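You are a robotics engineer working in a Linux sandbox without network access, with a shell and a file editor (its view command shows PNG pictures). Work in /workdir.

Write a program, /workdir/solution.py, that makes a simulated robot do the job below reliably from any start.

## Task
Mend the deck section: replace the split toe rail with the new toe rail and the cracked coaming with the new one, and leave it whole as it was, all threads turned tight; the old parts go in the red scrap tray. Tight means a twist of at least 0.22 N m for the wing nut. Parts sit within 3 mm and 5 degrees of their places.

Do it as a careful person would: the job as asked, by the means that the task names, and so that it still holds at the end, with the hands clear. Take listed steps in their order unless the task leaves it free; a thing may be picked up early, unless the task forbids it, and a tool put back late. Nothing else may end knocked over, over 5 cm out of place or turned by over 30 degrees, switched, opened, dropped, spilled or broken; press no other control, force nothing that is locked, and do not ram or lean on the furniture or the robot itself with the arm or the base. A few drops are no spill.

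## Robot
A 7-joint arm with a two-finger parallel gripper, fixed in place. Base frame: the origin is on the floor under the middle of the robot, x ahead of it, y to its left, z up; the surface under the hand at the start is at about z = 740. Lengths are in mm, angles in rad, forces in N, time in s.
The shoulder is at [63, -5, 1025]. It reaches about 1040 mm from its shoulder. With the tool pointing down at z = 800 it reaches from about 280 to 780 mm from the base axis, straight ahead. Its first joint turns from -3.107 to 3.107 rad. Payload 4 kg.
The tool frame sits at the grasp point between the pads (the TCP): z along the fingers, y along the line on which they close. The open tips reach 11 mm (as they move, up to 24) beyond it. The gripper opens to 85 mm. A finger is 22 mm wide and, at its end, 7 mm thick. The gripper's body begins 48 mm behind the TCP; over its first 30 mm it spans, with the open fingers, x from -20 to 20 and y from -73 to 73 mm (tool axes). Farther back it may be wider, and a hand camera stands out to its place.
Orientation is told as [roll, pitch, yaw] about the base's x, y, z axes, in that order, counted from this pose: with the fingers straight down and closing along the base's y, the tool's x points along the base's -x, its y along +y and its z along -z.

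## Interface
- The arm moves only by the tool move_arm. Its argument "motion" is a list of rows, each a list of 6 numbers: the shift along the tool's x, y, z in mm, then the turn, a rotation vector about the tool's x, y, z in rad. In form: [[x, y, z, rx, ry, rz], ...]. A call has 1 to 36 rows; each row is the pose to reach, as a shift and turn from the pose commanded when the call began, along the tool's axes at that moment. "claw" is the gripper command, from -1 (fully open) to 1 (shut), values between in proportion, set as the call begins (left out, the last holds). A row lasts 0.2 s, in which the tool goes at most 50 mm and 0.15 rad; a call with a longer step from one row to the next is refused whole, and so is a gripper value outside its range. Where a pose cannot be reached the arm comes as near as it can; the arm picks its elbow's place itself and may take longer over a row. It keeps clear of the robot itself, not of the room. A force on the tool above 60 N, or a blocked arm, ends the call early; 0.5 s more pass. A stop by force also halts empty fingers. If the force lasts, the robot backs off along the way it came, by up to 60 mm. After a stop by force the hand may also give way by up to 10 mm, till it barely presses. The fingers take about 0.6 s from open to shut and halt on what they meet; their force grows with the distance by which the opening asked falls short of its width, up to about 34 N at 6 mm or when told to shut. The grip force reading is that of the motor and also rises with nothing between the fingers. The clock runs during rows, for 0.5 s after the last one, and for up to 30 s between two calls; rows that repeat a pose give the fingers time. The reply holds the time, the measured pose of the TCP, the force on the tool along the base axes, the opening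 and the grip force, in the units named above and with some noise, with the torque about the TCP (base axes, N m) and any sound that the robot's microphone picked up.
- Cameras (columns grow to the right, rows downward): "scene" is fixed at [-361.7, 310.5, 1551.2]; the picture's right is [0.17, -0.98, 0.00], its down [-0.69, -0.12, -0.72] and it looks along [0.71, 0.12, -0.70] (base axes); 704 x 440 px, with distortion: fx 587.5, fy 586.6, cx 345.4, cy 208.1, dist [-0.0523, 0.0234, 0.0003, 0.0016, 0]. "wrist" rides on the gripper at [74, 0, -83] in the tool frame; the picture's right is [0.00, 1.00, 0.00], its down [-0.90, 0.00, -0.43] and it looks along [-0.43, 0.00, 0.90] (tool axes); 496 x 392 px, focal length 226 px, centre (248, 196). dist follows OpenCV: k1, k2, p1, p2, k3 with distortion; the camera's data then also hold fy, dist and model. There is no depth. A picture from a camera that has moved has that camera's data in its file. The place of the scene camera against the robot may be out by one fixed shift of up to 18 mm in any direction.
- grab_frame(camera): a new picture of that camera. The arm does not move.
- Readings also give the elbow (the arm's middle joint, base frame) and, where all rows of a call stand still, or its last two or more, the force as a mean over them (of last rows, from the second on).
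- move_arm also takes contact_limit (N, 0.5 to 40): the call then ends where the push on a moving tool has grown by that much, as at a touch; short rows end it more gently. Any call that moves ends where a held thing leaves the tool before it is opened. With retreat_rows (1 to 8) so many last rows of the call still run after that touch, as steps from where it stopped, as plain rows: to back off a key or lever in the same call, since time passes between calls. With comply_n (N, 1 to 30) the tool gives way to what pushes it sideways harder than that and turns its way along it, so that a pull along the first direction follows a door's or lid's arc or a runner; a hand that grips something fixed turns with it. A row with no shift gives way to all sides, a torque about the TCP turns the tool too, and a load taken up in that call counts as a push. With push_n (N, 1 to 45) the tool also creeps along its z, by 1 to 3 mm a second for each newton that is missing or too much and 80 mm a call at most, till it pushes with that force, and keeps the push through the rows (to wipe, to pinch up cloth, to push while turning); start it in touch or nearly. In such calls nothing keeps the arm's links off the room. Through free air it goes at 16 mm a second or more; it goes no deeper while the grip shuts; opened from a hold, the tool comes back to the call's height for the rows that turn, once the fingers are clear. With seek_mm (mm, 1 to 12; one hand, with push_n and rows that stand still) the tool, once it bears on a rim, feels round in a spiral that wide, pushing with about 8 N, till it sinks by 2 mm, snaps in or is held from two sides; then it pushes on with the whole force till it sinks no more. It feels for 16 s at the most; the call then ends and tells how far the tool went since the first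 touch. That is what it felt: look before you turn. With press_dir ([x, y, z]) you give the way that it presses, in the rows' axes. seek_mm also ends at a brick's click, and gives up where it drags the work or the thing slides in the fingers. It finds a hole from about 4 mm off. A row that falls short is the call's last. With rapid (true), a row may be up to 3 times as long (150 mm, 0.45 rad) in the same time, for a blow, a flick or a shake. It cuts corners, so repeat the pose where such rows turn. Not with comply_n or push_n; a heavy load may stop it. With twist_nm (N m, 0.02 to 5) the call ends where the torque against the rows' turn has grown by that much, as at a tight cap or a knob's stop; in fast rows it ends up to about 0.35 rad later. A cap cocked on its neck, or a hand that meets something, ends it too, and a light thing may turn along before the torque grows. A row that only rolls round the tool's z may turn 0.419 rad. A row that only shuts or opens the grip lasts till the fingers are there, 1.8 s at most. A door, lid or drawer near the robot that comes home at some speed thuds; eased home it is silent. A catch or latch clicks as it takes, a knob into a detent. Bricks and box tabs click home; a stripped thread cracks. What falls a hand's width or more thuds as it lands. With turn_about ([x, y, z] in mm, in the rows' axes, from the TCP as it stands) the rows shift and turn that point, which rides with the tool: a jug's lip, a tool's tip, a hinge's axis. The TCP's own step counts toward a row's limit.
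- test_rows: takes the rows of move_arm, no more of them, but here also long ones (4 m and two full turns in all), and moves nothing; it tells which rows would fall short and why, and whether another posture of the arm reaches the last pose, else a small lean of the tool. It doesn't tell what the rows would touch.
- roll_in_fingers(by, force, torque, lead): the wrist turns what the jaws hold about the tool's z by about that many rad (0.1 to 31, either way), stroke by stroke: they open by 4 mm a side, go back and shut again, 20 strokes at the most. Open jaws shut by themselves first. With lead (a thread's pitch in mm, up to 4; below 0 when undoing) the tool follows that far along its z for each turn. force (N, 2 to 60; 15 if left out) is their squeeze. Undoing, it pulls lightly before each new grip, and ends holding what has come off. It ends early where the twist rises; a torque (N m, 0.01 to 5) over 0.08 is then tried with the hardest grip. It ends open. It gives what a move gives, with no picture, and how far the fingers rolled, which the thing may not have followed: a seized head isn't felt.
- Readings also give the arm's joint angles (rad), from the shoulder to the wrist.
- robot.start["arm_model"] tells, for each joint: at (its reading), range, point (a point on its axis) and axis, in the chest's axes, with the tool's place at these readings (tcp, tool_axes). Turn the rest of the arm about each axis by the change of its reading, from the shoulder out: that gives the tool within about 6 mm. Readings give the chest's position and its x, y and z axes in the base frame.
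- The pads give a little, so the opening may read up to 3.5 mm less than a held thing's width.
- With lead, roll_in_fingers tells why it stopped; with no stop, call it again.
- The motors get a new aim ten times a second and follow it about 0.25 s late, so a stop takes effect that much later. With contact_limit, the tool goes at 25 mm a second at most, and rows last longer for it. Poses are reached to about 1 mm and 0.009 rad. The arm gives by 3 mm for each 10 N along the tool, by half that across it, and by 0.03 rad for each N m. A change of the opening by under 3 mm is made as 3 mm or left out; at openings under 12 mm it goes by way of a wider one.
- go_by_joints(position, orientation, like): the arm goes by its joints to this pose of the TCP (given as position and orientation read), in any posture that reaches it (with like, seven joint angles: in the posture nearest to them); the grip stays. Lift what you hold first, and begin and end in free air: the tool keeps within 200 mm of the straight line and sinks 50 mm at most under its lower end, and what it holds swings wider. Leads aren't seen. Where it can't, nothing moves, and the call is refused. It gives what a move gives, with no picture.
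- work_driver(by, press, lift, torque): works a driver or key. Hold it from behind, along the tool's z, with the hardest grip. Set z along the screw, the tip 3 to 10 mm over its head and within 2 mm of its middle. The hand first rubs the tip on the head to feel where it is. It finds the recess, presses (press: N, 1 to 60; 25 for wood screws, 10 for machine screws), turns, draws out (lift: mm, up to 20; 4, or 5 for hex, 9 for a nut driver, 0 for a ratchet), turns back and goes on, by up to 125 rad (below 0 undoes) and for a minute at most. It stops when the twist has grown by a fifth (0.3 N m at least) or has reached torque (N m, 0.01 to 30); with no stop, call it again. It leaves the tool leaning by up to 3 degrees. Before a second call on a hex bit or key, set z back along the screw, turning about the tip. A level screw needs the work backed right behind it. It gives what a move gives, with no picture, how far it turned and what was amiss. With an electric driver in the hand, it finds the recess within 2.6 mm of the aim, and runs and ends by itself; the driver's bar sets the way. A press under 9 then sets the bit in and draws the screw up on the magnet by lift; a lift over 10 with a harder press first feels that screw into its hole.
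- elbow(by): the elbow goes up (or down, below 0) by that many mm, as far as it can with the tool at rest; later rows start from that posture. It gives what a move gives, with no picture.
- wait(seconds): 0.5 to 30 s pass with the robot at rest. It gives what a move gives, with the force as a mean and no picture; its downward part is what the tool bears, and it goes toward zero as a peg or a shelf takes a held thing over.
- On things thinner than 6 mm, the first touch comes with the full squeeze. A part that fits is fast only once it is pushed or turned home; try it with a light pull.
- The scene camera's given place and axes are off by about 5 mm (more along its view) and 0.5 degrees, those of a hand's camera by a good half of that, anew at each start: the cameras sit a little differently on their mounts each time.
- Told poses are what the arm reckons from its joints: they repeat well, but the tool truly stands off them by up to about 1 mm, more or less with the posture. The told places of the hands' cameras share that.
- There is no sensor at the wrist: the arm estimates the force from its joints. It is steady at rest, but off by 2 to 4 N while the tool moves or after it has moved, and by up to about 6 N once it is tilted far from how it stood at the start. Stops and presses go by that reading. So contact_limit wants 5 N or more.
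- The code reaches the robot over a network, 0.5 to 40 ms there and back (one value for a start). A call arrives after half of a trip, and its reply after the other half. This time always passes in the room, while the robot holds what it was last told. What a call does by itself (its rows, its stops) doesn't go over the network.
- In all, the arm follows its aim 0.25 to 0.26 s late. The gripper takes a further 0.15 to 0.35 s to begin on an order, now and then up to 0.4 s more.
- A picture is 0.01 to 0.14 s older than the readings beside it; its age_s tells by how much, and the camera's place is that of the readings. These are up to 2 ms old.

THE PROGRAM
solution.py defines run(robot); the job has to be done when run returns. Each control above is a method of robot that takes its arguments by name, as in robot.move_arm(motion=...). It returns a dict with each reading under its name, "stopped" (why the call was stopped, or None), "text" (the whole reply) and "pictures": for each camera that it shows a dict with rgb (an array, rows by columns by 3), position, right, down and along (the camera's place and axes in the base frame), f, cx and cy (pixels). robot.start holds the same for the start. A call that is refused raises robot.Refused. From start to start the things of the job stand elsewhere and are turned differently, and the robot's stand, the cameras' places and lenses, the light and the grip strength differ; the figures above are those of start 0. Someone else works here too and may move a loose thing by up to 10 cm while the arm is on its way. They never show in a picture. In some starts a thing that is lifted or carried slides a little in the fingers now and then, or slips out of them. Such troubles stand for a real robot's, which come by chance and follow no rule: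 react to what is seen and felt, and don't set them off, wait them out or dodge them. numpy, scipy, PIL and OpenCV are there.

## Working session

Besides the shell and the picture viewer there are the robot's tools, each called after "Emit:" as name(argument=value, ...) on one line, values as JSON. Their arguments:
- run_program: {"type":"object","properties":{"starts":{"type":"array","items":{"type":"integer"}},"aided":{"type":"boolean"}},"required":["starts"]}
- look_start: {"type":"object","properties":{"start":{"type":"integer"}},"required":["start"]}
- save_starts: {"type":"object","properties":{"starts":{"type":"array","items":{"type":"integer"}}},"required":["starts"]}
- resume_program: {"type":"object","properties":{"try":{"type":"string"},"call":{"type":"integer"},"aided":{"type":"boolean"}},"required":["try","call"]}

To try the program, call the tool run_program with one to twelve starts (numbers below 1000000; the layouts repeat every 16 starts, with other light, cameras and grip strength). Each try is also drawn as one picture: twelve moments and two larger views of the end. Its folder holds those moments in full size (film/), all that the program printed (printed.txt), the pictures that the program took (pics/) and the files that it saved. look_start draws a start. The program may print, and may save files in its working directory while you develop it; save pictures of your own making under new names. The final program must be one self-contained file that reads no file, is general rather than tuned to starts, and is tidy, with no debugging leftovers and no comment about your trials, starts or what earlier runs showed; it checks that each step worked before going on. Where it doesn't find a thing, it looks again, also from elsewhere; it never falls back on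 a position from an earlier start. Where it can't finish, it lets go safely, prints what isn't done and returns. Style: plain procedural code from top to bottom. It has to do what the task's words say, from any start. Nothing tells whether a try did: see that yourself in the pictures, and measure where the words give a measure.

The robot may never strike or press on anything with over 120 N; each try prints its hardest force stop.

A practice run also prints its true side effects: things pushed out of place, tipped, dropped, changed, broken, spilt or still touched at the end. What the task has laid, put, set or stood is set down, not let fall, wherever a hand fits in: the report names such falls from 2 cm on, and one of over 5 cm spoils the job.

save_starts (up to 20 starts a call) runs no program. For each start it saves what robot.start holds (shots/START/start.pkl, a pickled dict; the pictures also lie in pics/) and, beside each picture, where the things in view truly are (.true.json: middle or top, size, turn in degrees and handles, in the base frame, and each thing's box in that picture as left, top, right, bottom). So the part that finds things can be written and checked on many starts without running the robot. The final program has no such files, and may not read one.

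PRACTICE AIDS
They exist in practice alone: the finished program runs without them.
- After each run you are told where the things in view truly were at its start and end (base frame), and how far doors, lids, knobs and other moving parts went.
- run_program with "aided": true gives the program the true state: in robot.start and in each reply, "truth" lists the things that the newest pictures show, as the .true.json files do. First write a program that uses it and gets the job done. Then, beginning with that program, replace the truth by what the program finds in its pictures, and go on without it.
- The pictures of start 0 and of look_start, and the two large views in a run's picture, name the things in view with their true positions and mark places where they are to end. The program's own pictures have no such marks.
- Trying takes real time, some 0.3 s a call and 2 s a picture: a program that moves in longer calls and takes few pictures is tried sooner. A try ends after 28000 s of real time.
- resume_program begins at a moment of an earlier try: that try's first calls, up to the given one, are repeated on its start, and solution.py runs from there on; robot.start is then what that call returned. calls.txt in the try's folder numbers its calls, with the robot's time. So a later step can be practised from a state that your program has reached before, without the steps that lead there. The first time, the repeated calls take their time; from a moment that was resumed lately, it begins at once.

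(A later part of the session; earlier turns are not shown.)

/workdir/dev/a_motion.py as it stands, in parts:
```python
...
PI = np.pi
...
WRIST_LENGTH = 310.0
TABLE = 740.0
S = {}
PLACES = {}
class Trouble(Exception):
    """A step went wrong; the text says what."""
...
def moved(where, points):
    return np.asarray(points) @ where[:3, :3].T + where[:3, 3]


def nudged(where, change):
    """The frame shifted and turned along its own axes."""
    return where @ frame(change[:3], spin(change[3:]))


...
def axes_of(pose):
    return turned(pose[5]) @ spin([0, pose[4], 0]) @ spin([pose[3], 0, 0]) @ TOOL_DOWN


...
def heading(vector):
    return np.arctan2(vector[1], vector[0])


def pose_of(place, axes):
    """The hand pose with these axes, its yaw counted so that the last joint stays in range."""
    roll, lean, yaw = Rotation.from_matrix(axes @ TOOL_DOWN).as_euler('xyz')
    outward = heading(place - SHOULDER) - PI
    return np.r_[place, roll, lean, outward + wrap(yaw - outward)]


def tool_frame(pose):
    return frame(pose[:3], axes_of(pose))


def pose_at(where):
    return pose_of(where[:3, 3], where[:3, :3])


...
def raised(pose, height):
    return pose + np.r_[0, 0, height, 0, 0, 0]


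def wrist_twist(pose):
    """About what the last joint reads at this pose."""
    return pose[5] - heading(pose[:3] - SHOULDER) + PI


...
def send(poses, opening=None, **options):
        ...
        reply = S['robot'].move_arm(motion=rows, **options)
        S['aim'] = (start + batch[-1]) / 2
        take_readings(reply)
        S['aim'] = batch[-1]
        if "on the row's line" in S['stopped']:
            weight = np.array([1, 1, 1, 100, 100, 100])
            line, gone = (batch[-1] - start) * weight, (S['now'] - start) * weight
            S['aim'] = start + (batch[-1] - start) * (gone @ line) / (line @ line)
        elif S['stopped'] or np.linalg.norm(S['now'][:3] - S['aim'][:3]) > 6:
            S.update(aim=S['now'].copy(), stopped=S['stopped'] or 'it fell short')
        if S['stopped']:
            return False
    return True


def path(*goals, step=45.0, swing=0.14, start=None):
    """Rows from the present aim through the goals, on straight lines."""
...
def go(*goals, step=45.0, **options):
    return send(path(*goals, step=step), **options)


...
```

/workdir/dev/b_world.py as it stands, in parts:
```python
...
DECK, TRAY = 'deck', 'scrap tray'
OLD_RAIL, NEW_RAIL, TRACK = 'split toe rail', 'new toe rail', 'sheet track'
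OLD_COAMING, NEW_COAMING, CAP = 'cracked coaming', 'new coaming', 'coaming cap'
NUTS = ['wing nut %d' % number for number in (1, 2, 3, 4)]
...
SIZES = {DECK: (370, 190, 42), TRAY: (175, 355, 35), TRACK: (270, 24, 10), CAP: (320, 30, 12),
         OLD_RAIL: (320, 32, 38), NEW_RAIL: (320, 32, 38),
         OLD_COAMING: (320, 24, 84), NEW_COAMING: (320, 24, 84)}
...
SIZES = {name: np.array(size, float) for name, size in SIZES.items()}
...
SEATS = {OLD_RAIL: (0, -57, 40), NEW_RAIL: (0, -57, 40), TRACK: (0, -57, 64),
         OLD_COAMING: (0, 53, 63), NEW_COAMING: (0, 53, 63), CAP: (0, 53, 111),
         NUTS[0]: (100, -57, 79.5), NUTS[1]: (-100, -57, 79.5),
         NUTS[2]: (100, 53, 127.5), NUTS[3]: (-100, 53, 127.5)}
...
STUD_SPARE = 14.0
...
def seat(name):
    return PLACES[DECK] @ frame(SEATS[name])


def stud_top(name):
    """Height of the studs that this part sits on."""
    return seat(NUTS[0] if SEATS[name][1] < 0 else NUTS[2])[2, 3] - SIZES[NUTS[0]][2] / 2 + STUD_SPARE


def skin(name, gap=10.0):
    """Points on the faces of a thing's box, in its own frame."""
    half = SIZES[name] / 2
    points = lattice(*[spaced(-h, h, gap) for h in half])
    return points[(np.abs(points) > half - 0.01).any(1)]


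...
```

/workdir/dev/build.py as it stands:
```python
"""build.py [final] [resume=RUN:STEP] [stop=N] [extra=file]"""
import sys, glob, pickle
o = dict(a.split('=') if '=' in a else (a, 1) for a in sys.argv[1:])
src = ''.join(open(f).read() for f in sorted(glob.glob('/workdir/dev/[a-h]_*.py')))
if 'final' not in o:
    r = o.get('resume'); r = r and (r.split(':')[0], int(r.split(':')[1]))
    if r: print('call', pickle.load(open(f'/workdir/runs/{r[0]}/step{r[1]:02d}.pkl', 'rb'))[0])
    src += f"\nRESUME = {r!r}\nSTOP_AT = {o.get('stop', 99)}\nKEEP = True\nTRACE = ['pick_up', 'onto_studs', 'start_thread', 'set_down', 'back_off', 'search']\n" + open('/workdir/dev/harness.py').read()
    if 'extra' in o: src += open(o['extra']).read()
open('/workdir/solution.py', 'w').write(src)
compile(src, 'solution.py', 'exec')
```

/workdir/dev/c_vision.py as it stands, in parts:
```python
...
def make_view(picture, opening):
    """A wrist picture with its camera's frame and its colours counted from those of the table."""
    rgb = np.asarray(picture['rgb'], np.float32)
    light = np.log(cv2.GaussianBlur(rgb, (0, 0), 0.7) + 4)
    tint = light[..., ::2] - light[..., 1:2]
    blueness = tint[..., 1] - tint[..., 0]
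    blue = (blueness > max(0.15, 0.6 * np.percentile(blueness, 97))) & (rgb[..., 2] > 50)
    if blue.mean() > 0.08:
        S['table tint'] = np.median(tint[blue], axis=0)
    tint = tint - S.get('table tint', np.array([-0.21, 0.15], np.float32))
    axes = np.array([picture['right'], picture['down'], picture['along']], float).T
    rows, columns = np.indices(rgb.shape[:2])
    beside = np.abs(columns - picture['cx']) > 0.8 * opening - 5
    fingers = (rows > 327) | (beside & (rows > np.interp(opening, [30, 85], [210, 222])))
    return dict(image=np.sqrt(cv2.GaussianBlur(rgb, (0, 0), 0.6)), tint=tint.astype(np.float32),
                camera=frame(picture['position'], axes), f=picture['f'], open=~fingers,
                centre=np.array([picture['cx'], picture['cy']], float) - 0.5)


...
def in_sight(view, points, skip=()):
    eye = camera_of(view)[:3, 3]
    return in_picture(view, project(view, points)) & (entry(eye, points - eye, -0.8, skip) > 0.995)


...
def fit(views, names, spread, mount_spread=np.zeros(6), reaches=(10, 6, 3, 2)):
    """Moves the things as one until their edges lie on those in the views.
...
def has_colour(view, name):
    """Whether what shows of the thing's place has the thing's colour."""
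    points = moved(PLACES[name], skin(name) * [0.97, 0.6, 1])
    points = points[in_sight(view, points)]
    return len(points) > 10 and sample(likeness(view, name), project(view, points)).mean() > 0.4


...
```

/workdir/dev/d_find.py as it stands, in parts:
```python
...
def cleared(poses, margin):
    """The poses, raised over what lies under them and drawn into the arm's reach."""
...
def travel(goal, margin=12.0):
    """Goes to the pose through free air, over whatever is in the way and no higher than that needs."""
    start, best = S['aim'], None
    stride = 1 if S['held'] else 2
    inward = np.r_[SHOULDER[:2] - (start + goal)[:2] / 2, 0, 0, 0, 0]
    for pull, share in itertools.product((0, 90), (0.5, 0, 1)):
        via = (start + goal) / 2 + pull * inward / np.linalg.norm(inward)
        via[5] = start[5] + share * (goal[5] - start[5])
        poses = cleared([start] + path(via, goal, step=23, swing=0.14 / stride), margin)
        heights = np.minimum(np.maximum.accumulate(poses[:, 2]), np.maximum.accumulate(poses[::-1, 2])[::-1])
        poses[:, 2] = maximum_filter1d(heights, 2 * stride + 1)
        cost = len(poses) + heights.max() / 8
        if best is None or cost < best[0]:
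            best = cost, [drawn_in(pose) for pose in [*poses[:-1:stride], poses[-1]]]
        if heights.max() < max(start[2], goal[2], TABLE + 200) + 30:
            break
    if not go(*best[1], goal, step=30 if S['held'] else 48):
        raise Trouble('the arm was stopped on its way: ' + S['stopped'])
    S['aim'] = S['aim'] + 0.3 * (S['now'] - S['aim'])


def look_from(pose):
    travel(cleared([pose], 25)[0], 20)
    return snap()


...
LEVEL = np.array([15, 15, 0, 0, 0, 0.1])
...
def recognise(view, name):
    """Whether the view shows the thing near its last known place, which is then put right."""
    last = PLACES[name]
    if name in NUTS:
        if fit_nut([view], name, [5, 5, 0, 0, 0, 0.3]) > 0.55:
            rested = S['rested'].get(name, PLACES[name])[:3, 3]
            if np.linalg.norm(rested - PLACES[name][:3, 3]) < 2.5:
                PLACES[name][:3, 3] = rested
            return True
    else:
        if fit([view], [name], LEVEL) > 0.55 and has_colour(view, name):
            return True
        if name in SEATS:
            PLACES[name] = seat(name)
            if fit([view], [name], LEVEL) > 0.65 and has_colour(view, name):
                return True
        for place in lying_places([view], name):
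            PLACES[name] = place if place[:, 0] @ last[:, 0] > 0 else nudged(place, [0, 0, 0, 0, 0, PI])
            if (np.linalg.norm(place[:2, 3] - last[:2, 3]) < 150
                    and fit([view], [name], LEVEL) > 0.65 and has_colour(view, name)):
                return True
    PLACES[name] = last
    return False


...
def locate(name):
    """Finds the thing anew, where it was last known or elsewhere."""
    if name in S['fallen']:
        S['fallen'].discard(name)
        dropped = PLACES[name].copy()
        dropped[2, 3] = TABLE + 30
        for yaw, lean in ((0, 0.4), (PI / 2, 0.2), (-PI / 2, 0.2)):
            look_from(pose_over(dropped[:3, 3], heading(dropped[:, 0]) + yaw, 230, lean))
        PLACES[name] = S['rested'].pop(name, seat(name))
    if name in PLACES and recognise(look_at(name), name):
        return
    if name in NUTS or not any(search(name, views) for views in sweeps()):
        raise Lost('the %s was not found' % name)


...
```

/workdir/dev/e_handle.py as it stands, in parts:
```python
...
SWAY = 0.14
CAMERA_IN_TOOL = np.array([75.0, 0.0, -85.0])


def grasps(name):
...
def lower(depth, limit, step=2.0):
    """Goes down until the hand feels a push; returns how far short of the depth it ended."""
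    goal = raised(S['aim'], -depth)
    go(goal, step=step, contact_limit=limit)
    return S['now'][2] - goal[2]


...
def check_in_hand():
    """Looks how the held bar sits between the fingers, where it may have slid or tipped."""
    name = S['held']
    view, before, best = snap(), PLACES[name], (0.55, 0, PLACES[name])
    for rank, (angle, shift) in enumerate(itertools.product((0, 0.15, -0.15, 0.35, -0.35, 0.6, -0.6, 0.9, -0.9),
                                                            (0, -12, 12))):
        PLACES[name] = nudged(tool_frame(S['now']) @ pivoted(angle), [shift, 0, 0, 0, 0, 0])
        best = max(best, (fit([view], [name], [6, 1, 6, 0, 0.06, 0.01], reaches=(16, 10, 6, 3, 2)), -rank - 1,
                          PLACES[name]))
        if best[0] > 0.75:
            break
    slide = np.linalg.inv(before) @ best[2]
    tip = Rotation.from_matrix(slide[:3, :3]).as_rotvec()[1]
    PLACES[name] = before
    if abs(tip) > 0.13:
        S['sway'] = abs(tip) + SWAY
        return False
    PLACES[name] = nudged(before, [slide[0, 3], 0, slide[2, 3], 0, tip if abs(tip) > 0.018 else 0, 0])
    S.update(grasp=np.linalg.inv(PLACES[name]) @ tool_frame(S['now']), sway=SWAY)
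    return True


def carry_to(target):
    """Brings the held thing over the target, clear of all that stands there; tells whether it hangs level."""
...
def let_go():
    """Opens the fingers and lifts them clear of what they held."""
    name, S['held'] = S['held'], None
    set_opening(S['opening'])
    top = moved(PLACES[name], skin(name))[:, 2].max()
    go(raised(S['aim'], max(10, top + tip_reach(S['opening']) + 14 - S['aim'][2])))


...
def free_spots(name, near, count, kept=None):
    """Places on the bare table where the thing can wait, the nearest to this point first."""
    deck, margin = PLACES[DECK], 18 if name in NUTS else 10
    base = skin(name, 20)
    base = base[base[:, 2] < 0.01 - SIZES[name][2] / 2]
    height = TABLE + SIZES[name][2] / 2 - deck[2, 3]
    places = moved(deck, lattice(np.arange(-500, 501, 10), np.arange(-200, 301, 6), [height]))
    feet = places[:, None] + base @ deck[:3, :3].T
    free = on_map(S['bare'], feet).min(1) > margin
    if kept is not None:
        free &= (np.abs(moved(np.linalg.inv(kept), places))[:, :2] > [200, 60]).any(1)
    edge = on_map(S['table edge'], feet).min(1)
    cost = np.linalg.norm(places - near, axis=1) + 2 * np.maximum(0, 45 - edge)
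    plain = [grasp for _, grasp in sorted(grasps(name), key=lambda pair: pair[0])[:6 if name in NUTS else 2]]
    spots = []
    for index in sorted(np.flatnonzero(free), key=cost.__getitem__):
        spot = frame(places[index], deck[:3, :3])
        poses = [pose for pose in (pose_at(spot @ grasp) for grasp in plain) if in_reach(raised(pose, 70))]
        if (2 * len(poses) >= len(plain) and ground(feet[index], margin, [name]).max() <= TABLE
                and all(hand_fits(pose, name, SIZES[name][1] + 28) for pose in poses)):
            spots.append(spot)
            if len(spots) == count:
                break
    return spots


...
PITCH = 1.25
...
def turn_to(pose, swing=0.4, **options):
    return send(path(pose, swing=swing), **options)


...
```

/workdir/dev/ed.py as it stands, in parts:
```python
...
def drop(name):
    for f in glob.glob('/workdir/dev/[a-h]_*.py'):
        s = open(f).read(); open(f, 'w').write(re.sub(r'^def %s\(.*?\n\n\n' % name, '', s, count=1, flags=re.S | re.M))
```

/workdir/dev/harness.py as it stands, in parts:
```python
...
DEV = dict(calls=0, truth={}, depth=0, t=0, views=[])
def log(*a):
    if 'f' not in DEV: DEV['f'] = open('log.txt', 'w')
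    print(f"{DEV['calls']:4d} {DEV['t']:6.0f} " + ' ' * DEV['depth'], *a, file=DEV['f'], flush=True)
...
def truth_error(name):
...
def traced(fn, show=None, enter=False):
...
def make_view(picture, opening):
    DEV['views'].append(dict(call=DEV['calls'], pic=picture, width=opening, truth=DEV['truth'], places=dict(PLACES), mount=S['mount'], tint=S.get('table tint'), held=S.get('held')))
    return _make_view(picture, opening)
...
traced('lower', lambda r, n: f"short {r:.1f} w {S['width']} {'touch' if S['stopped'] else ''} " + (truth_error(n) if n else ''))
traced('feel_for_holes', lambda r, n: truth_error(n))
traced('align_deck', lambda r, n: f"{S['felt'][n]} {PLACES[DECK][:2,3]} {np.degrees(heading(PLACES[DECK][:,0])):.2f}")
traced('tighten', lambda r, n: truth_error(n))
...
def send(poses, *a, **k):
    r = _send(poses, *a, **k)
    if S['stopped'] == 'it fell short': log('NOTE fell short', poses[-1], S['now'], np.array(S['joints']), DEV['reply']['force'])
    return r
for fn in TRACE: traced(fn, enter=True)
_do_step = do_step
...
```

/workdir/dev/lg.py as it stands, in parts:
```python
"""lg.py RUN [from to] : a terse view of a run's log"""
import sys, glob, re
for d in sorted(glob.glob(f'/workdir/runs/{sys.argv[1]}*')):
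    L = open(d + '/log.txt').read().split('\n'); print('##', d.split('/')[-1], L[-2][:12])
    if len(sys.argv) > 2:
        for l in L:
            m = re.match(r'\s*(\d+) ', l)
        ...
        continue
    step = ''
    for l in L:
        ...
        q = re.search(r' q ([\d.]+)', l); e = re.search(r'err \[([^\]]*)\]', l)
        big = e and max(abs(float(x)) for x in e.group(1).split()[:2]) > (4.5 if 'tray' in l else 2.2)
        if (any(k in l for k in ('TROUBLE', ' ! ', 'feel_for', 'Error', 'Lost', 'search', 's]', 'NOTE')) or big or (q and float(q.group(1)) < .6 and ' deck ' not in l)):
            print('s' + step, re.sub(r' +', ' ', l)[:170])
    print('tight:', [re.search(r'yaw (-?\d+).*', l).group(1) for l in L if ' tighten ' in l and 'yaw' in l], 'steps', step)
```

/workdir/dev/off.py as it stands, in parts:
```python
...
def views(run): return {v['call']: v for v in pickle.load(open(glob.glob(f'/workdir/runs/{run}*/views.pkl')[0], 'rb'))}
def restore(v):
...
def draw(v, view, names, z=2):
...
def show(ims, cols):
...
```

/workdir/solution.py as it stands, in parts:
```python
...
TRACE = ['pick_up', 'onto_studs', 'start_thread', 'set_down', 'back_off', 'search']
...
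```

```bash
cd /workdir && cat > /tmp/e1.py <<'EOF'
import sys; sys.path.insert(0,'/workdir/dev'); from ed import *
sub("""        elif S['stopped'] or np.linalg.norm(S['now'][:3] - S['aim'][:3]) > 6:
            S.update(aim=S['now'].copy(), stopped=S['stopped'] or 'it fell short')
""", """        elif S['stopped'] or 'out of reach' in reply['text']:
            S.update(aim=S['now'].copy(), stopped=S['stopped'] or 'out of reach')
""")
sub("""    rows, columns = np.indices(rgb.shape[:2])
    beside = np.abs(columns - picture['cx']) > 0.8 * opening - 5
    fingers = (rows > 327) | (beside & (rows > np.interp(opening, [30, 85], [210, 222])))
""", "")
sub("open=~fingers,", "open=past_fingers(rgb.shape[:2], opening),")
put('''
def past_fingers(shape, opening):
    """The pixels of a wrist picture that the fingers leave free."""
    rows, columns = np.indices(shape)
    beside = np.abs(columns - shape[1] / 2) > 0.8 * opening - 5
    return (rows <= 327) & ~(beside & (rows > np.interp(opening, [30, 85], [210, 222])))


def snap():
    send([S['aim']])
    picture = S['robot'].grab_frame(camera='wrist')['pictures']['wrist']
    S['view'] = make_view(picture, S['width'])
    S['eye'] = np.linalg.inv(tool_frame(S['now'])) @ S['view']['camera']
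    return S['view']


def pose_over(place, yaw, distance, lean=0.4):
    """A pose from which the camera sees the place at this distance, a little over the picture's middle."""
    axes = axes_of([0, 0, 0, 0, lean, yaw])
    return pose_of(place - axes @ (CAMERA_IN_TOOL + distance * np.array([-0.3, 0, 0.954])), axes)


def look_at(name):
    """Takes a picture from where the most of the thing's place shows."""
    where, options = PLACES[name], []
    distance = 170 if name in NUTS else 340 if name == TRAY else 290 + SIZES[name][2] / 2
    points = moved(where, skin(name, 14) * [1.1, 1.5, 1.02])
    view = dict(S['view'], open=past_fingers(S['view']['open'].shape, S['width']))
    for turn, lean in itertools.product(np.arange(4) * PI / 2, (0.4, 0.15, 0.7)):
        pose = cleared([pose_over(where[:3, 3], heading(where[:, 0]) + turn, distance, lean)], 25)[0]
        view['camera'] = tool_frame(pose) @ S['eye']
        far = np.linalg.norm(view['camera'][:3, 3] - where[:3, 3]) / distance
        cost = (far + abs(lean - 0.4) + 0.08 * abs(pose[5] - S['aim'][5]) + 0.06 * abs(wrist_twist(pose))
                - 4 * in_sight(view, points, [name]).mean() + 9 * (abs(wrist_twist(pose)) > 2.5))
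        options.append((cost, len(options), pose))
    return look_from(min(options)[2])


def sink_onto(target, drop, limit, size):
    """Tries spots round the target until the held thing, at this height over it, sinks onto the studs."""
    name = S['held']
    for shift in PROBES:
        pose = pose_at(nudged(target, np.r_[size * shift[0], size * shift[1], 0, 0, 0, 0]) @ S['grasp'])
        go(raised(pose, drop + 5))
        lower(16, limit, step=1.5)
        if PLACES[name][2, 3] - target[2, 3] < drop - 3:
            return True
        go(raised(S['aim'], 8))
    return False


def onto_studs(target):
    """Lowers the held bar over both its studs, down to its seat, and lets go."""
    name = S['held']
    over = stud_top(name) - (target[2, 3] - SIZES[name][2] / 2)

    def height():
        return PLACES[name][2, 3] - target[2, 3]

    for _ in range(2):
        if not carry_to(target):
            raise Trouble('the %s tipped in the fingers' % name)
        if sink_onto(target, over, 14, 3.5):
            for _ in range(2):
                if height() > 4:
                    lower(height() + 8, 14, step=5)
            if height() < 8:
                let_go()
                PLACES[name] = target
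                return
            go(raised(S['aim'], over + 20 - height()), step=20)
    raise Trouble('the %s does not go over its studs' % name)


def comes_loose():
    """Pulls lightly at the gripped nut, and tells whether it follows."""
    pose, before = S['aim'].copy(), S['now'][2]
    pose[2] = before
    go(raised(pose, 2.5))
    if S['now'][2] - before > 1.4:
        return True
    go(pose)
    return False


def start_thread(nut, target):
    """Sets the held nut on its stud and gives it a half turn; it then has to hold against a pull."""
    for _ in range(2):
        carry_to(target)
        if S['width'] > 12.5 and sink_onto(target, STUD_SPARE, 8, 1.5):
            turn_to(S['aim'] - np.r_[0, 0, PITCH / 2, 0, 0, PI])
            if not comes_loose():
                S['held'] = None
                S['screwed'].add(nut)
                return
            go(raised(S['aim'], 25), step=10)
    raise Trouble('the %s does not take the thread' % nut)
''')
drop('feel_for_holes')
sub("CAMERA_IN_TOOL = np.array([75.0, 0.0, -85.0])\n", """PROBES = [(0, 0), (1, 0), (-1, 0), (0, 1), (0, -1), (1, 1), (-1, -1), (1, -1), (-1, 1),
          (2, 0), (-2, 0), (3, 0), (-3, 0)]
""")
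sub("TABLE = 740.0\n", "CAMERA_IN_TOOL = np.array([75.0, 0.0, -85.0])\nTABLE = 740.0\n")
sub("""        if name in SEATS:
            PLACES[name] = seat(name)
            if fit([view], [name], LEVEL) > 0.65 and has_colour(view, name):
                return True
""", "")
sub("""    PLACES[name] = nudged(before, [slide[0, 3], 0, slide[2, 3], 0, tip if abs(tip) > 0.018 else 0, 0])
""", """    sunk, tip = slide[2, 3] * (abs(slide[2, 3]) > 7), tip * (abs(tip) > 0.06)
    PLACES[name] = nudged(before, [slide[0, 3], 0, sunk, 0, tip, 0])
""")
sub("[6, 1, 6, 0, 0.06, 0.01]", "[6, 1, 2, 0, 0.03, 0.01]")
sub("heading(dropped[:, 0]) + yaw, 230, lean))", "S['aim'][5] + yaw, 330, lean))")
sub("for yaw, lean in ((0, 0.4), (PI / 2, 0.2), (-PI / 2, 0.2)):\n            look_from(pose_over(dropped[:3, 3], S['aim'][5] + yaw", "for yaw, lean in ((0, 0.7), (PI / 2, 0.2), (-PI / 2, 0.2)):\n            look_from(pose_over(dropped[:3, 3], heading(dropped[:2, 3]) - PI + yaw")
sub("2 * np.maximum(0, 45 - edge)", "2 * np.maximum(0, (90 if name in NUTS else 45) - edge)")
sub("""    if not go(*best[1], goal, step=30 if S['held'] else 48):
        raise""", """    if not go(*best[1], goal, step=30 if S['held'] else 48):
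        raise""")
s=open('/workdir/dev/harness.py').read()
s=s.replace("traced('feel_for_holes', lambda r, n: truth_error(n))\n","").replace("== 'it fell short'", "== 'out of reach'")
s=s.replace("for fn in TRACE:", """_sink = sink_onto
def sink_onto(*a):
    c = DEV['calls']; r = _sink(*a)
    if DEV['calls'] - c > 2: log('NOTE probes', (DEV['calls'] - c + 1) // 3, r, S['held'])
    return r
for fn in TRACE:""")
open('/workdir/dev/harness.py','w').write(s)
s=open('/workdir/dev/lg.py').read().replace("4.5 if 'tray' in l else 2.2","6 if 'tray' in l else 3.5").replace("            print('s' + step","            c = l.split()[0]; seen[c] = seen.get(c, 0) + 1\n            if seen[c] < 4 or ' q ' not in l: print('s' + step").replace("step = ''","step = ''; seen = {}")
open('/workdir/dev/lg.py','w').write(s)
EOF
python /tmp/e1.py && python dev/build.py
```

```text
(no output)
```

Emit:
run_program(starts=[6,7,8,9,10,11,12,13,14,15], aided=true)

```text
start 6: the program ran to its end; ended at 1441 s after 788 calls; force stops 0; side effects: none; picture: runs/021_start6/film.png
truly, at the start (base frame, mm): new toe rail middle [247.0, 580.0, 759.0], turned 31.0 degrees; sheet track middle [401.0, 330.0, 825.0], turned -45.0 degrees; new coaming middle [274.0, 756.0, 782.0], turned 50.0 degrees; coaming cap middle [479.0, 408.0, 872.0], turned -45.0 degrees; wing nut middle [330.0, 401.0, 840.0], turned -45.0 degrees; wing nut middle [472.0, 260.0, 840.0], turned -45.0 degrees; wing nut middle [408.0, 479.0, 888.0], turned -45.0 degrees; wing nut middle [549.0, 337.0, 888.0], turned -45.0 degrees; split toe rail middle [401.0, 330.0, 801.0], turned -45.0 degrees; cracked coaming middle [479.0, 408.0, 824.0], turned -45.0 degrees; red scrap tray top [689.0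, 173.0, 744.0], turned -45.0 degrees
truly, at the end (base frame, mm): new toe rail middle [402.0, 331.0, 801.0], turned -45.0 degrees; sheet track middle [401.0, 331.0, 825.0], turned -45.0 degrees; new coaming middle [480.0, 408.0, 824.0], turned 135.0 degrees; coaming cap middle [479.0, 408.0, 872.0], turned -45.0 degrees; wing nut middle [330.0, 401.0, 840.0], turned 92.0 degrees; wing nut middle [472.0, 260.0, 840.0], turned -89.0 degrees; wing nut middle [408.0, 479.0, 888.0], turned 86.0 degrees; wing nut middle [549.0, 337.0, 888.0], turned 95.0 degrees; split toe rail middle [665.0, 200.0, 763.0], turned -135.0 degrees; cracked coaming middle [715.0, 149.0, 786.0], turned -135.0 degrees; red scrap tray top [689.0, 173.0, 744.0], turned -45.0 degrees
the new toe rail is not where it was

start 7: the program ran to its end; ended at 1412 s after 784 calls; force stops 0; side effects: none; picture: runs/021_start7/film.png
truly, at the start (base frame, mm): new toe rail middle [358.0, 515.0, 759.0], turned 23.0 degrees; sheet track middle [472.0, 260.0, 825.0], turned -45.0 degrees; new coaming middle [208.0, 603.0, 782.0], turned -156.0 degrees; coaming cap middle [549.0, 337.0, 872.0], turned -45.0 degrees; wing nut middle [401.0, 330.0, 840.0], turned -45.0 degrees; wing nut middle [542.0, 189.0, 840.0], turned -45.0 degrees; wing nut middle [479.0, 408.0, 888.0], turned -45.0 degrees; wing nut middle [620.0, 267.0, 888.0], turned -45.0 degrees; split toe rail middle [472.0, 260.0, 801.0], turned -45.0 degrees; cracked coaming middle [549.0, 337.0, 824.0], turned -45.0 degrees; red scrap tray top [760.0, 103.0, 744.0], turned -45.0 degrees
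truly, at the end (base frame, mm): new toe rail middle [472.0, 260.0, 801.0], turned -45.0 degrees; sheet track middle [471.0, 260.0, 825.0], turned -45.0 degrees; new coaming middle [549.0, 338.0, 824.0], turned 135.0 degrees; coaming cap middle [549.0, 338.0, 872.0], turned -45.0 degrees; wing nut middle [401.0, 330.0, 840.0], turned 89.0 degrees; wing nut middle [542.0, 189.0, 840.0], turned -89.0 degrees; wing nut middle [479.0, 408.0, 888.0], turned 89.0 degrees; wing nut middle [620.0, 267.0, 888.0], turned -84.0 degrees; split toe rail middle [735.0, 128.0, 763.0], turned 45.0 degrees; cracked coaming middle [786.0, 77.0, 786.0], turned 45.0 degrees; red scrap tray top [760.0, 103.0, 744.0], turned -45.0 degrees
the coaming cap is not where it was

start 8: the program ran to its end; ended at 1259 s after 728 calls; force stops 0; side effects: none; picture: runs/021_start8/film.png
truly, at the start (base frame, mm): new toe rail middle [325.0, 671.0, 759.0], turned 38.0 degrees; sheet track middle [366.0, 366.0, 825.0], turned -45.0 degrees; new coaming middle [218.0, 755.0, 782.0], turned 23.0 degrees; coaming cap middle [443.0, 443.0, 872.0], turned -45.0 degrees; wing nut middle [295.0, 436.0, 840.0], turned -45.0 degrees; wing nut middle [436.0, 295.0, 840.0], turned -45.0 degrees; wing nut middle [373.0, 514.0, 888.0], turned -45.0 degrees; wing nut middle [514.0, 373.0, 888.0], turned -45.0 degrees; split toe rail middle [366.0, 366.0, 801.0], turned -45.0 degrees; cracked coaming middle [443.0, 443.0, 824.0], turned -45.0 degrees; red scrap tray top [654.0, 209.0, 744.0], turned -45.0 degrees
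truly, at the end (base frame, mm): new toe rail middle [366.0, 366.0, 801.0], turned -45.0 degrees; sheet track middle [366.0, 365.0, 825.0], turned -45.0 degrees; new coaming middle [443.0, 444.0, 824.0], turned -45.0 degrees; coaming cap middle [444.0, 443.0, 872.0], turned -45.0 degrees; wing nut middle [295.0, 436.0, 840.0], turned 87.0 degrees; wing nut middle [436.0, 295.0, 840.0], turned 97.0 degrees; wing nut middle [216.0, 543.0, 751.0], turned 117.0 degrees; wing nut middle [514.0, 373.0, 888.0], turned 83.0 degrees; split toe rail middle [628.0, 234.0, 763.0], turned -135.0 degrees; cracked coaming middle [679.0, 185.0, 786.0], turned -135.0 degrees
the wing nut 4 slipped out of the fingers
CRASH  locate
    raise Lost('the %s was not found' % name)
<run_path>.Lost: the wing nut 4 was not found

start 9: the program ran to its end; ended at 1433 s after 772 calls; force stops 0; side effects: none; picture: runs/021_start9/film.png
truly, at the start (base frame, mm): new toe rail middle [406.0, 532.0, 759.0], turned 44.0 degrees; sheet track middle [507.0, 295.0, 825.0], turned -45.0 degrees; new coaming middle [350.0, 617.0, 782.0], turned -135.0 degrees; coaming cap middle [585.0, 373.0, 872.0], turned -45.0 degrees; wing nut middle [436.0, 366.0, 840.0], turned -45.0 degrees; wing nut middle [578.0, 224.0, 840.0], turned -45.0 degrees; wing nut middle [514.0, 443.0, 888.0], turned -45.0 degrees; wing nut middle [655.0, 302.0, 888.0], turned -45.0 degrees; split toe rail middle [507.0, 295.0, 801.0], turned -45.0 degrees; cracked coaming middle [585.0, 373.0, 824.0], turned -45.0 degrees; red scrap tray top [795.0, 138.0, 744.0], turned -45.0 degrees
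truly, at the end (base frame, mm): new toe rail middle [507.0, 295.0, 801.0], turned -45.0 degrees; sheet track middle [507.0, 295.0, 825.0], turned -45.0 degrees; new coaming middle [584.0, 374.0, 824.0], turned 135.0 degrees; coaming cap middle [585.0, 374.0, 872.0], turned -45.0 degrees; wing nut middle [436.0, 366.0, 840.0], turned 86.0 degrees; wing nut middle [578.0, 224.0, 840.0], turned 93.0 degrees; wing nut middle [514.0, 443.0, 888.0], turned 99.0 degrees; wing nut middle [655.0, 302.0, 888.0], turned 94.0 degrees; split toe rail middle [769.0, 163.0, 763.0], turned 45.0 degrees; cracked coaming middle [820.0, 113.0, 786.0], turned 45.0 degrees; red scrap tray top [796.0, 138.0, 744.0], turned -45.0 degrees

start 10: the program ran to its end; ended at 589 s after 346 calls; force stops 0; side effects: none; picture: runs/021_start10/film.png
truly, at the start (base frame, mm): new toe rail middle [200.0, 607.0, 759.0], turned 55.0 degrees; sheet track middle [330.0, 401.0, 825.0], turned -45.0 degrees; new coaming middle [175.0, 765.0, 782.0], turned 54.0 degrees; coaming cap middle [408.0, 479.0, 872.0], turned -45.0 degrees; wing nut middle [260.0, 472.0, 840.0], turned -45.0 degrees; wing nut middle [401.0, 330.0, 840.0], turned -45.0 degrees; wing nut middle [337.0, 549.0, 888.0], turned -45.0 degrees; wing nut middle [479.0, 408.0, 888.0], turned -45.0 degrees; split toe rail middle [330.0, 401.0, 801.0], turned -45.0 degrees; cracked coaming middle [408.0, 479.0, 824.0], turned -45.0 degrees; red scrap tray top [619.0, 244.0, 744.0], turned -45.0 degrees
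truly, at the end (base frame, mm): new toe rail middle [330.0, 400.0, 801.0], turned 135.0 degrees; sheet track middle [331.0, 400.0, 825.0], turned -45.0 degrees; new coaming middle [175.0, 765.0, 782.0], turned 54.0 degrees; coaming cap middle [408.0, 479.0, 872.0], turned -45.0 degrees; wing nut middle [260.0, 472.0, 848.0], turned 123.0 degrees; wing nut middle [401.0, 330.0, 840.0], turned 95.0 degrees; wing nut middle [337.0, 549.0, 888.0], turned -45.0 degrees; wing nut middle [479.0, 408.0, 888.0], turned -45.0 degrees; split toe rail middle [593.0, 269.0, 763.0], turned -135.0 degrees; cracked coaming middle [408.0, 479.0, 824.0], turned -45.0 degrees; red scrap tray top [619.0, 244.0, 744.0], turned -45.0 degrees; leaflet middle [566.0, 642.0, 873.0], turned -48.0 degrees
the wing nut 2 slipped out of the fingers
the sheet track tipped in the fingers
CRASH  locate
    raise Lost('the %s was not found' % name)
<run_path>.Lost: the wing nut 2 was not found

start 11: the program ran to its end; ended at 1455 s after 777 calls; force stops 0; side effects: none; picture: runs/021_start11/film.png
truly, at the start (base frame, mm): new toe rail middle [371.0, 610.0, 759.0], turned 37.0 degrees; sheet track middle [436.0, 366.0, 825.0], turned -45.0 degrees; new coaming middle [221.0, 778.0, 782.0], turned -72.0 degrees; coaming cap middle [514.0, 443.0, 872.0], turned -45.0 degrees; wing nut middle [366.0, 436.0, 840.0], turned -45.0 degrees; wing nut middle [507.0, 295.0, 840.0], turned -45.0 degrees; wing nut middle [443.0, 514.0, 888.0], turned -45.0 degrees; wing nut middle [585.0, 373.0, 888.0], turned -45.0 degrees; split toe rail middle [436.0, 366.0, 801.0], turned -45.0 degrees; cracked coaming middle [514.0, 443.0, 824.0], turned -45.0 degrees; red scrap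 tray top [725.0, 209.0, 744.0], turned -45.0 degrees
truly, at the end (base frame, mm): new toe rail middle [436.0, 366.0, 801.0], turned -45.0 degrees; sheet track middle [436.0, 366.0, 825.0], turned -45.0 degrees; new coaming middle [515.0, 443.0, 824.0], turned -45.0 degrees; coaming cap middle [514.0, 444.0, 872.0], turned -45.0 degrees; wing nut middle [366.0, 436.0, 840.0], turned 93.0 degrees; wing nut middle [507.0, 295.0, 840.0], turned 91.0 degrees; wing nut middle [443.0, 514.0, 888.0], turned 86.0 degrees; wing nut middle [585.0, 373.0, 888.0], turned 90.0 degrees; split toe rail middle [701.0, 235.0, 763.0], turned -135.0 degrees; cracked coaming middle [751.0, 184.0, 786.0], turned -135.0 degrees; red scrap tray top [725.0, 209.0, 744.0], turned -45.0 degrees
the coaming cap tipped in the fingers

start 12: the program ran to its end; ended at 1398 s after 774 calls; force stops 0; side effects: none; picture: runs/021_start12/film.png
truly, at the start (base frame, mm): new toe rail middle [373.0, 539.0, 759.0], turned 50.0 degrees; sheet track middle [401.0, 260.0, 825.0], turned -45.0 degrees; new coaming middle [231.0, 674.0, 782.0], turned -174.0 degrees; coaming cap middle [479.0, 337.0, 872.0], turned -45.0 degrees; wing nut middle [330.0, 330.0, 840.0], turned -45.0 degrees; wing nut middle [472.0, 189.0, 840.0], turned -45.0 degrees; wing nut middle [408.0, 408.0, 888.0], turned -45.0 degrees; wing nut middle [549.0, 267.0, 888.0], turned -45.0 degrees; split toe rail middle [401.0, 260.0, 801.0], turned -45.0 degrees; cracked coaming middle [479.0, 337.0, 824.0], turned -45.0 degrees; red scrap tray top [689.0, 103.0, 744.0], turned -45.0 degrees
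truly, at the end (base frame, mm): new toe rail middle [401.0, 260.0, 801.0], turned -45.0 degrees; sheet track middle [401.0, 260.0, 825.0], turned -45.0 degrees; new coaming middle [479.0, 338.0, 824.0], turned 135.0 degrees; coaming cap middle [479.0, 338.0, 872.0], turned -45.0 degrees; wing nut middle [330.0, 330.0, 840.0], turned 89.0 degrees; wing nut middle [472.0, 189.0, 840.0], turned -94.0 degrees; wing nut middle [408.0, 408.0, 888.0], turned 87.0 degrees; wing nut middle [549.0, 267.0, 888.0], turned -97.0 degrees; split toe rail middle [663.0, 128.0, 763.0], turned 45.0 degrees; cracked coaming middle [715.0, 78.0, 786.0], turned 45.0 degrees; red scrap tray top [689.0, 103.0, 744.0], turned -45.0 degrees

start 13: the program ran to its end; ended at 320 s after 169 calls; force stops 0; side effects: none; picture: runs/021_start13/film.png
truly, at the start (base frame, mm): new toe rail middle [336.0, 603.0, 759.0], turned -136.0 degrees; sheet track middle [401.0, 330.0, 825.0], turned -45.0 degrees; new coaming middle [246.0, 697.0, 782.0], turned 61.0 degrees; coaming cap middle [479.0, 408.0, 872.0], turned -45.0 degrees; wing nut middle [330.0, 401.0, 840.0], turned -45.0 degrees; wing nut middle [472.0, 260.0, 840.0], turned -45.0 degrees; wing nut middle [408.0, 479.0, 888.0], turned -45.0 degrees; wing nut middle [549.0, 337.0, 888.0], turned -45.0 degrees; split toe rail middle [401.0, 330.0, 801.0], turned -45.0 degrees; cracked coaming middle [479.0, 408.0, 824.0], turned -45.0 degrees; red scrap tray top [689.0, 173.0, 744.0], turned -45.0 degrees; red scrap tray middle [689.0, 173.0, 757.0], turned -45.0 degrees
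truly, at the end (base frame, mm): new toe rail middle [336.0, 603.0, 759.0], turned -136.0 degrees; sheet track middle [401.0, 330.0, 825.0], turned -45.0 degrees; new coaming middle [246.0, 697.0, 782.0], turned 61.0 degrees; coaming cap middle [479.0, 408.0, 872.0], turned -45.0 degrees; wing nut middle [187.0, 469.0, 751.0], turned 112.0 degrees; wing nut middle [621.0, 409.0, 751.0], turned 112.0 degrees; wing nut middle [408.0, 479.0, 888.0], turned -45.0 degrees; wing nut middle [549.0, 337.0, 888.0], turned -45.0 degrees; split toe rail middle [401.0, 330.0, 801.0], turned -45.0 degrees; cracked coaming middle [479.0, 408.0, 824.0], turned -45.0 degrees; red scrap tray top [689.0, 173.0, 744.0], turned -45.0 degrees
CRASH  locate
    raise Lost('the %s was not found' % name)
<run_path>.Lost: the wing nut 2 was not found

start 14: the program ran to its end; ended at 1135 s after 649 calls; force stops 0; side effects: none; picture: runs/021_start14/film.png
truly, at the start (base frame, mm): new toe rail middle [368.0, 573.0, 759.0], turned 55.0 degrees; sheet track middle [472.0, 260.0, 825.0], turned -45.0 degrees; new coaming middle [248.0, 620.0, 782.0], turned 41.0 degrees; coaming cap middle [549.0, 337.0, 872.0], turned -45.0 degrees; wing nut middle [401.0, 330.0, 840.0], turned -45.0 degrees; wing nut middle [542.0, 189.0, 840.0], turned -45.0 degrees; wing nut middle [479.0, 408.0, 888.0], turned -45.0 degrees; wing nut middle [620.0, 267.0, 888.0], turned -45.0 degrees; split toe rail middle [472.0, 260.0, 801.0], turned -45.0 degrees; cracked coaming middle [549.0, 337.0, 824.0], turned -45.0 degrees; red scrap tray top [760.0, 103.0, 744.0], turned -45.0 degrees
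truly, at the end (base frame, mm): new toe rail middle [472.0, 260.0, 801.0], turned 135.0 degrees; sheet track middle [471.0, 260.0, 825.0], turned -45.0 degrees; new coaming middle [549.0, 337.0, 824.0], turned -45.0 degrees; coaming cap middle [549.0, 338.0, 872.0], turned -45.0 degrees; wing nut middle [401.0, 330.0, 840.0], turned 85.0 degrees; wing nut middle [542.0, 189.0, 840.0], turned -96.0 degrees; wing nut middle [286.0, 556.0, 751.0], turned 113.0 degrees; wing nut middle [440.0, 619.0, 751.0], turned 155.0 degrees; split toe rail middle [735.0, 128.0, 763.0], turned 46.0 degrees; cracked coaming middle [786.0, 77.0, 786.0], turned 45.0 degrees; leaflet middle [768.0, 592.0, 873.0], turned -46.0 degrees
the fingers did not close on the wing nut 3
CRASH  locate
    raise Lost('the %s was not found' % name)
<run_path>.Lost: the wing nut 3 was not found

start 15: the program ran to its end; ended at 409 s after 239 calls; force stops 0; side effects: none; picture: runs/021_start15/film.png
truly, at the start (base frame, mm): new toe rail middle [636.0, 208.0, 759.0], turned 2.0 degrees; sheet track middle [567.0, 0.0, 825.0], turned -90.0 degrees; new coaming middle [634.0, 377.0, 782.0], turned -18.0 degrees; coaming cap middle [677.0, 0.0, 872.0], turned -90.0 degrees; wing nut middle [567.0, 100.0, 840.0], turned -90.0 degrees; wing nut middle [567.0, -100.0, 840.0], turned -90.0 degrees; wing nut middle [677.0, 100.0, 888.0], turned -90.0 degrees; wing nut middle [677.0, -100.0, 888.0], turned -90.0 degrees; split toe rail middle [567.0, 0.0, 801.0], turned -90.0 degrees; cracked coaming middle [677.0, 0.0, 824.0], turned -90.0 degrees; red scrap tray top [660.0, -315.0, 744.0], turned -90.0 degrees
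truly, at the end (base frame, mm): new toe rail middle [636.0, 208.0, 759.0], turned 2.0 degrees; sheet track middle [478.0, 19.0, 745.0], turned -90.0 degrees; new coaming middle [634.0, 377.0, 782.0], turned -18.0 degrees; coaming cap middle [677.0, 0.0, 872.0], turned -90.0 degrees; wing nut middle [622.0, 268.0, 751.0], turned 67.0 degrees; wing nut middle [479.0, -179.0, 751.0], turned 68.0 degrees; wing nut middle [677.0, 100.0, 888.0], turned -90.0 degrees; split toe rail middle [661.0, -279.0, 763.0], turned 180.0 degrees; cracked coaming middle [677.0, 0.0, 824.0], turned -90.0 degrees
no grip on the new toe rail suits both its place and its goal
no grip on the new toe rail suits both its place and its goal
no grip on the new toe rail suits both its place and its goal
no grip on the new toe rail suits both its place and its goal
CRASH  File "solution.py", line 1242, in do_step
    raise Trouble('gave up')
<run_path>.Trouble: gave up
```

```bash
cd /workdir; python dev/lg.py 021 | cut -c1-150 | grep -v "^tight" | awk '!(/fit (sheet|coaming|new|split|cracked)/ && seen[$2]++>=2)'
```

```text
## 021_start10 
s1  162 299 ! move_arm stopped in row 2: the held thing left the tool; the commanded pose is [258.7, 471.0, 888.2] w 0.0 []
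s1  176 0 fit_nut wing nut 2 q 0.57 at [-101.6 -55. 79.5] yaw -11 up 1.00 err [-2.1 0.2 -7.5] 0.0 tilt 0 
s2  189 0 fit sheet track q 0.55 at [ -1. -55. 105.9] yaw 1 up 1.00 err [-0.5 0.7 -1.1] 0.6 tilt 11 
s2  189 0 fit sheet track q 0.55 at [-13.7 -55.3 105.6] yaw 1 up 1.00 err [-13.2 0.6 -0.8] 0.8 tilt 11 
s2  189 0 TROUBLE pick_up the sheet track tipped in the fingers
s2  192 0 fit sheet track q 0.50 at [ -11.8 -145.6 53.4] yaw -0 up 1.00 err [0.2 0.6 0.4] -0.3 tilt 11 
s2  192 0 fit sheet track q 0.45 at [ -23.7 -147. 53.4] yaw 0 up 1.00 err [-11.8 -0.8 0.7] 0.1 tilt 11 
s5  265 0 fit sheet track q 0.57 at [ -25.4 -146.3 3.6] yaw 1 up 1.00 err [-13.5 0.1 -0.3] 0.7 tilt 0 
s5  265 0 fit sheet track q 0.36 at [ -0.5 -146.3 3.9] yaw 0 up 1.00 err [11.4 -0.2 -0.2] 0.5 tilt 0 
s5  272 441 lower sheet track short 8.3 w 23.9 touch at [ -2.4 -56.3 64.1] yaw 0 up 1.00 err [-4. 0.1 0.1] 0.2 tilt 0 
s7  346 0 fit_nut wing nut 2 q 0.54 at [-101. -54.7 79.5] yaw -11 up 1.00 err [-1.6 0.6 -7.5] 1.4 tilt 0 
s7 <run_path>.Lost: the wing nut 2 was not found
## 021_start11  776   1453 
s2  185 0 fit sheet track q 0.00 at [ -37. -145.4 11.8] yaw -0 up 1.00 err [-18. 0.6 -2. ] 0.0 tilt 0 
s2  185 0 fit sheet track q 0.43 at [ -9.9 -145.6 12.6] yaw -0 up 1.00 err [ 9.1 0.5 -1.5] -0.1 tilt 0 
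s4  232 0 fit new toe rail q 0.00 at [-218.6 70. 17.1] yaw 82 up 1.00 err [ 0.3 -0.3 0.1] -0.2 tilt 0 
s4  232 0 fit new toe rail q 0.00 at [-220.3 58.1 17.2] yaw 82 up 1.00 err [-11.7 -0.3 0.1] -0.2 tilt 0 
s4  235 0 fit new toe rail q 0.00 at [ 0.1 -56.7 127.8] yaw 0 up 1.00 err [ 0.6 0.3 -0.2] -0.6 tilt 0 
s4  235 0 fit new toe rail q 0.00 at [-11.9 -56.8 127.8] yaw 0 up 1.00 err [-11.4 0.3 -0.2] -0.6 tilt 0 
s5  254 0 fit sheet track q 0.00 at [ -32.3 -145.6 3.4] yaw 0 up 1.00 err [-12.5 -0.2 -0.6] 0.2 tilt 0 
s5  254 0 fit sheet track q 0.36 at [ -10.4 -145.1 2.8] yaw 0 up 1.00 err [ 9.3 0.2 -1.3] 0.3 tilt 0 
s10  552 0 fit coaming cap q 0.50 at [ 0.4 54.9 152.9] yaw 0 up 1.00 err [0.2 0.9 2.9] 0.1 tilt 0 
s10  552 0 fit coaming cap q 0.00 at [-11.8 53.9 150.2] yaw 0 up 1.00 err [-12. -0.1 0.2] 0.1 tilt 0 
s10  552 0 TROUBLE pick_up the coaming cap tipped in the fingers
## 021_start12  773   1396 
## 021_start13 
s1  169 0 fit_nut wing nut 2 q 0.53 at [-249.5 -109.7 -10.5] yaw -23 up 1.00 err [ 0. 0.7 -0.5] 0.1 tilt 0 
s1 <run_path>.Lost: the wing nut 2 was not found
## 021_start14 
s14  644 1131 TROUBLE pick_up the fingers did not close on the wing nut 3
s14  649 0 fit_nut wing nut 3 q 0.00 at [-202.1 152. -10.5] yaw -23 up 1.00 err [76.9 7.3 -0.5] -42.7 tilt 0 
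s14 <run_path>.Lost: the wing nut 3 was not found
## 021_start15 
s4  222 0 TROUBLE pick_up no grip on the new toe rail suits both its place and its goal
s4  227 0 TROUBLE pick_up no grip on the new toe rail suits both its place and its goal
s4  232 0 TROUBLE pick_up no grip on the new toe rail suits both its place and its goal
s4  237 0 TROUBLE pick_up no grip on the new toe rail suits both its place and its goal
## 021_start6  787   1438 
s3  208 0 fit split toe rail q 0.00 at [279.5 41.5 51.4] yaw -90 up 1.00 err [-5.3 -0.6 3.5] 0.2 tilt 2 
s3  208 0 fit split toe rail q 0.00 at [279.9 49.6 57.8] yaw -90 up 1.00 err [-13.4 -0.3 9.8] 0.0 tilt 2 
s4  226 0 fit new toe rail q 0.00 at [-285.8 11.9 -2. ] yaw 76 up 1.00 err [-71.5 49.8 0. ] -1.6 tilt 0 
s4  226 0 TROUBLE pick_up the new toe rail is not where it was
s7  360 627 NOTE probes 2 True wing nut 2
s14  664 1175 NOTE probes 2 True wing nut 3
## 021_start7  783   1410 
s  31 0 fit new coaming q 0.36 at [-425.4 7.7 21. ] yaw 69 up 1.00 err [10.8 -0.8 0. ] -0.5 tilt 0 
s13  620 0 fit coaming cap q 0.00 at [ -0.5 148.4 -15. ] yaw -0 up 1.00 err [-58.5 -9.5 0. ] -0.1 tilt 0 
s13  620 0 fit coaming cap q 0.00 at [-34.6 158.2 -15. ] yaw -0 up 1.00 err [-92.6 -0.1 0. ] -0.3 tilt 0 
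s13  620 0 TROUBLE pick_up the coaming cap is not where it was
## 021_start8 
s15  714 1237 ! move_arm stopped in row 6: the held thing left the tool; the commanded pose is [247.3, 537.7, 860.1] w 0.0 []
s15  714 1237 TROUBLE start_thread the wing nut 4 slipped out of the fingers
s15  728 0 fit_nut wing nut 4 q 0.00 at [-277.5 -67.9 -10.5] yaw -65 up 1.00 err [ 7.9 -54.7 -0.5] -46.8 tilt 0 
s15 <run_path>.Lost: the wing nut 4 was not found
## 021_start9  771   1430 
s3  199 0 fit split toe rail q 0.83 at [ 3.6 -56.4 40. ] yaw 0 up 1.00 err [3.7 0.3 0. ] -0.0 tilt 0 
```

```bash
cd /workdir && cat > /tmp/t.py <<'EOF'
exec(open('/workdir/dev/off.py').read())
ims=[]
for r,c,n in (('021_start11',232,NEW_RAIL),('021_start11',552,CAP),('021_start6',208,OLD_RAIL),('021_start10',189,TRACK),('021_start10',192,TRACK),('021_start13',169,NUTS[1]),('021_start15',222,NEW_RAIL),('021_start10',176,NUTS[1]),('021_start11',185,TRACK)):
    V=views(r); v=V[c]; view=restore(v); ims.append(draw(v,view,[n] if n not in NUTS else [],z=1))
show(ims,3)
EOF
python /tmp/t.py
```

```text
(no output)
```

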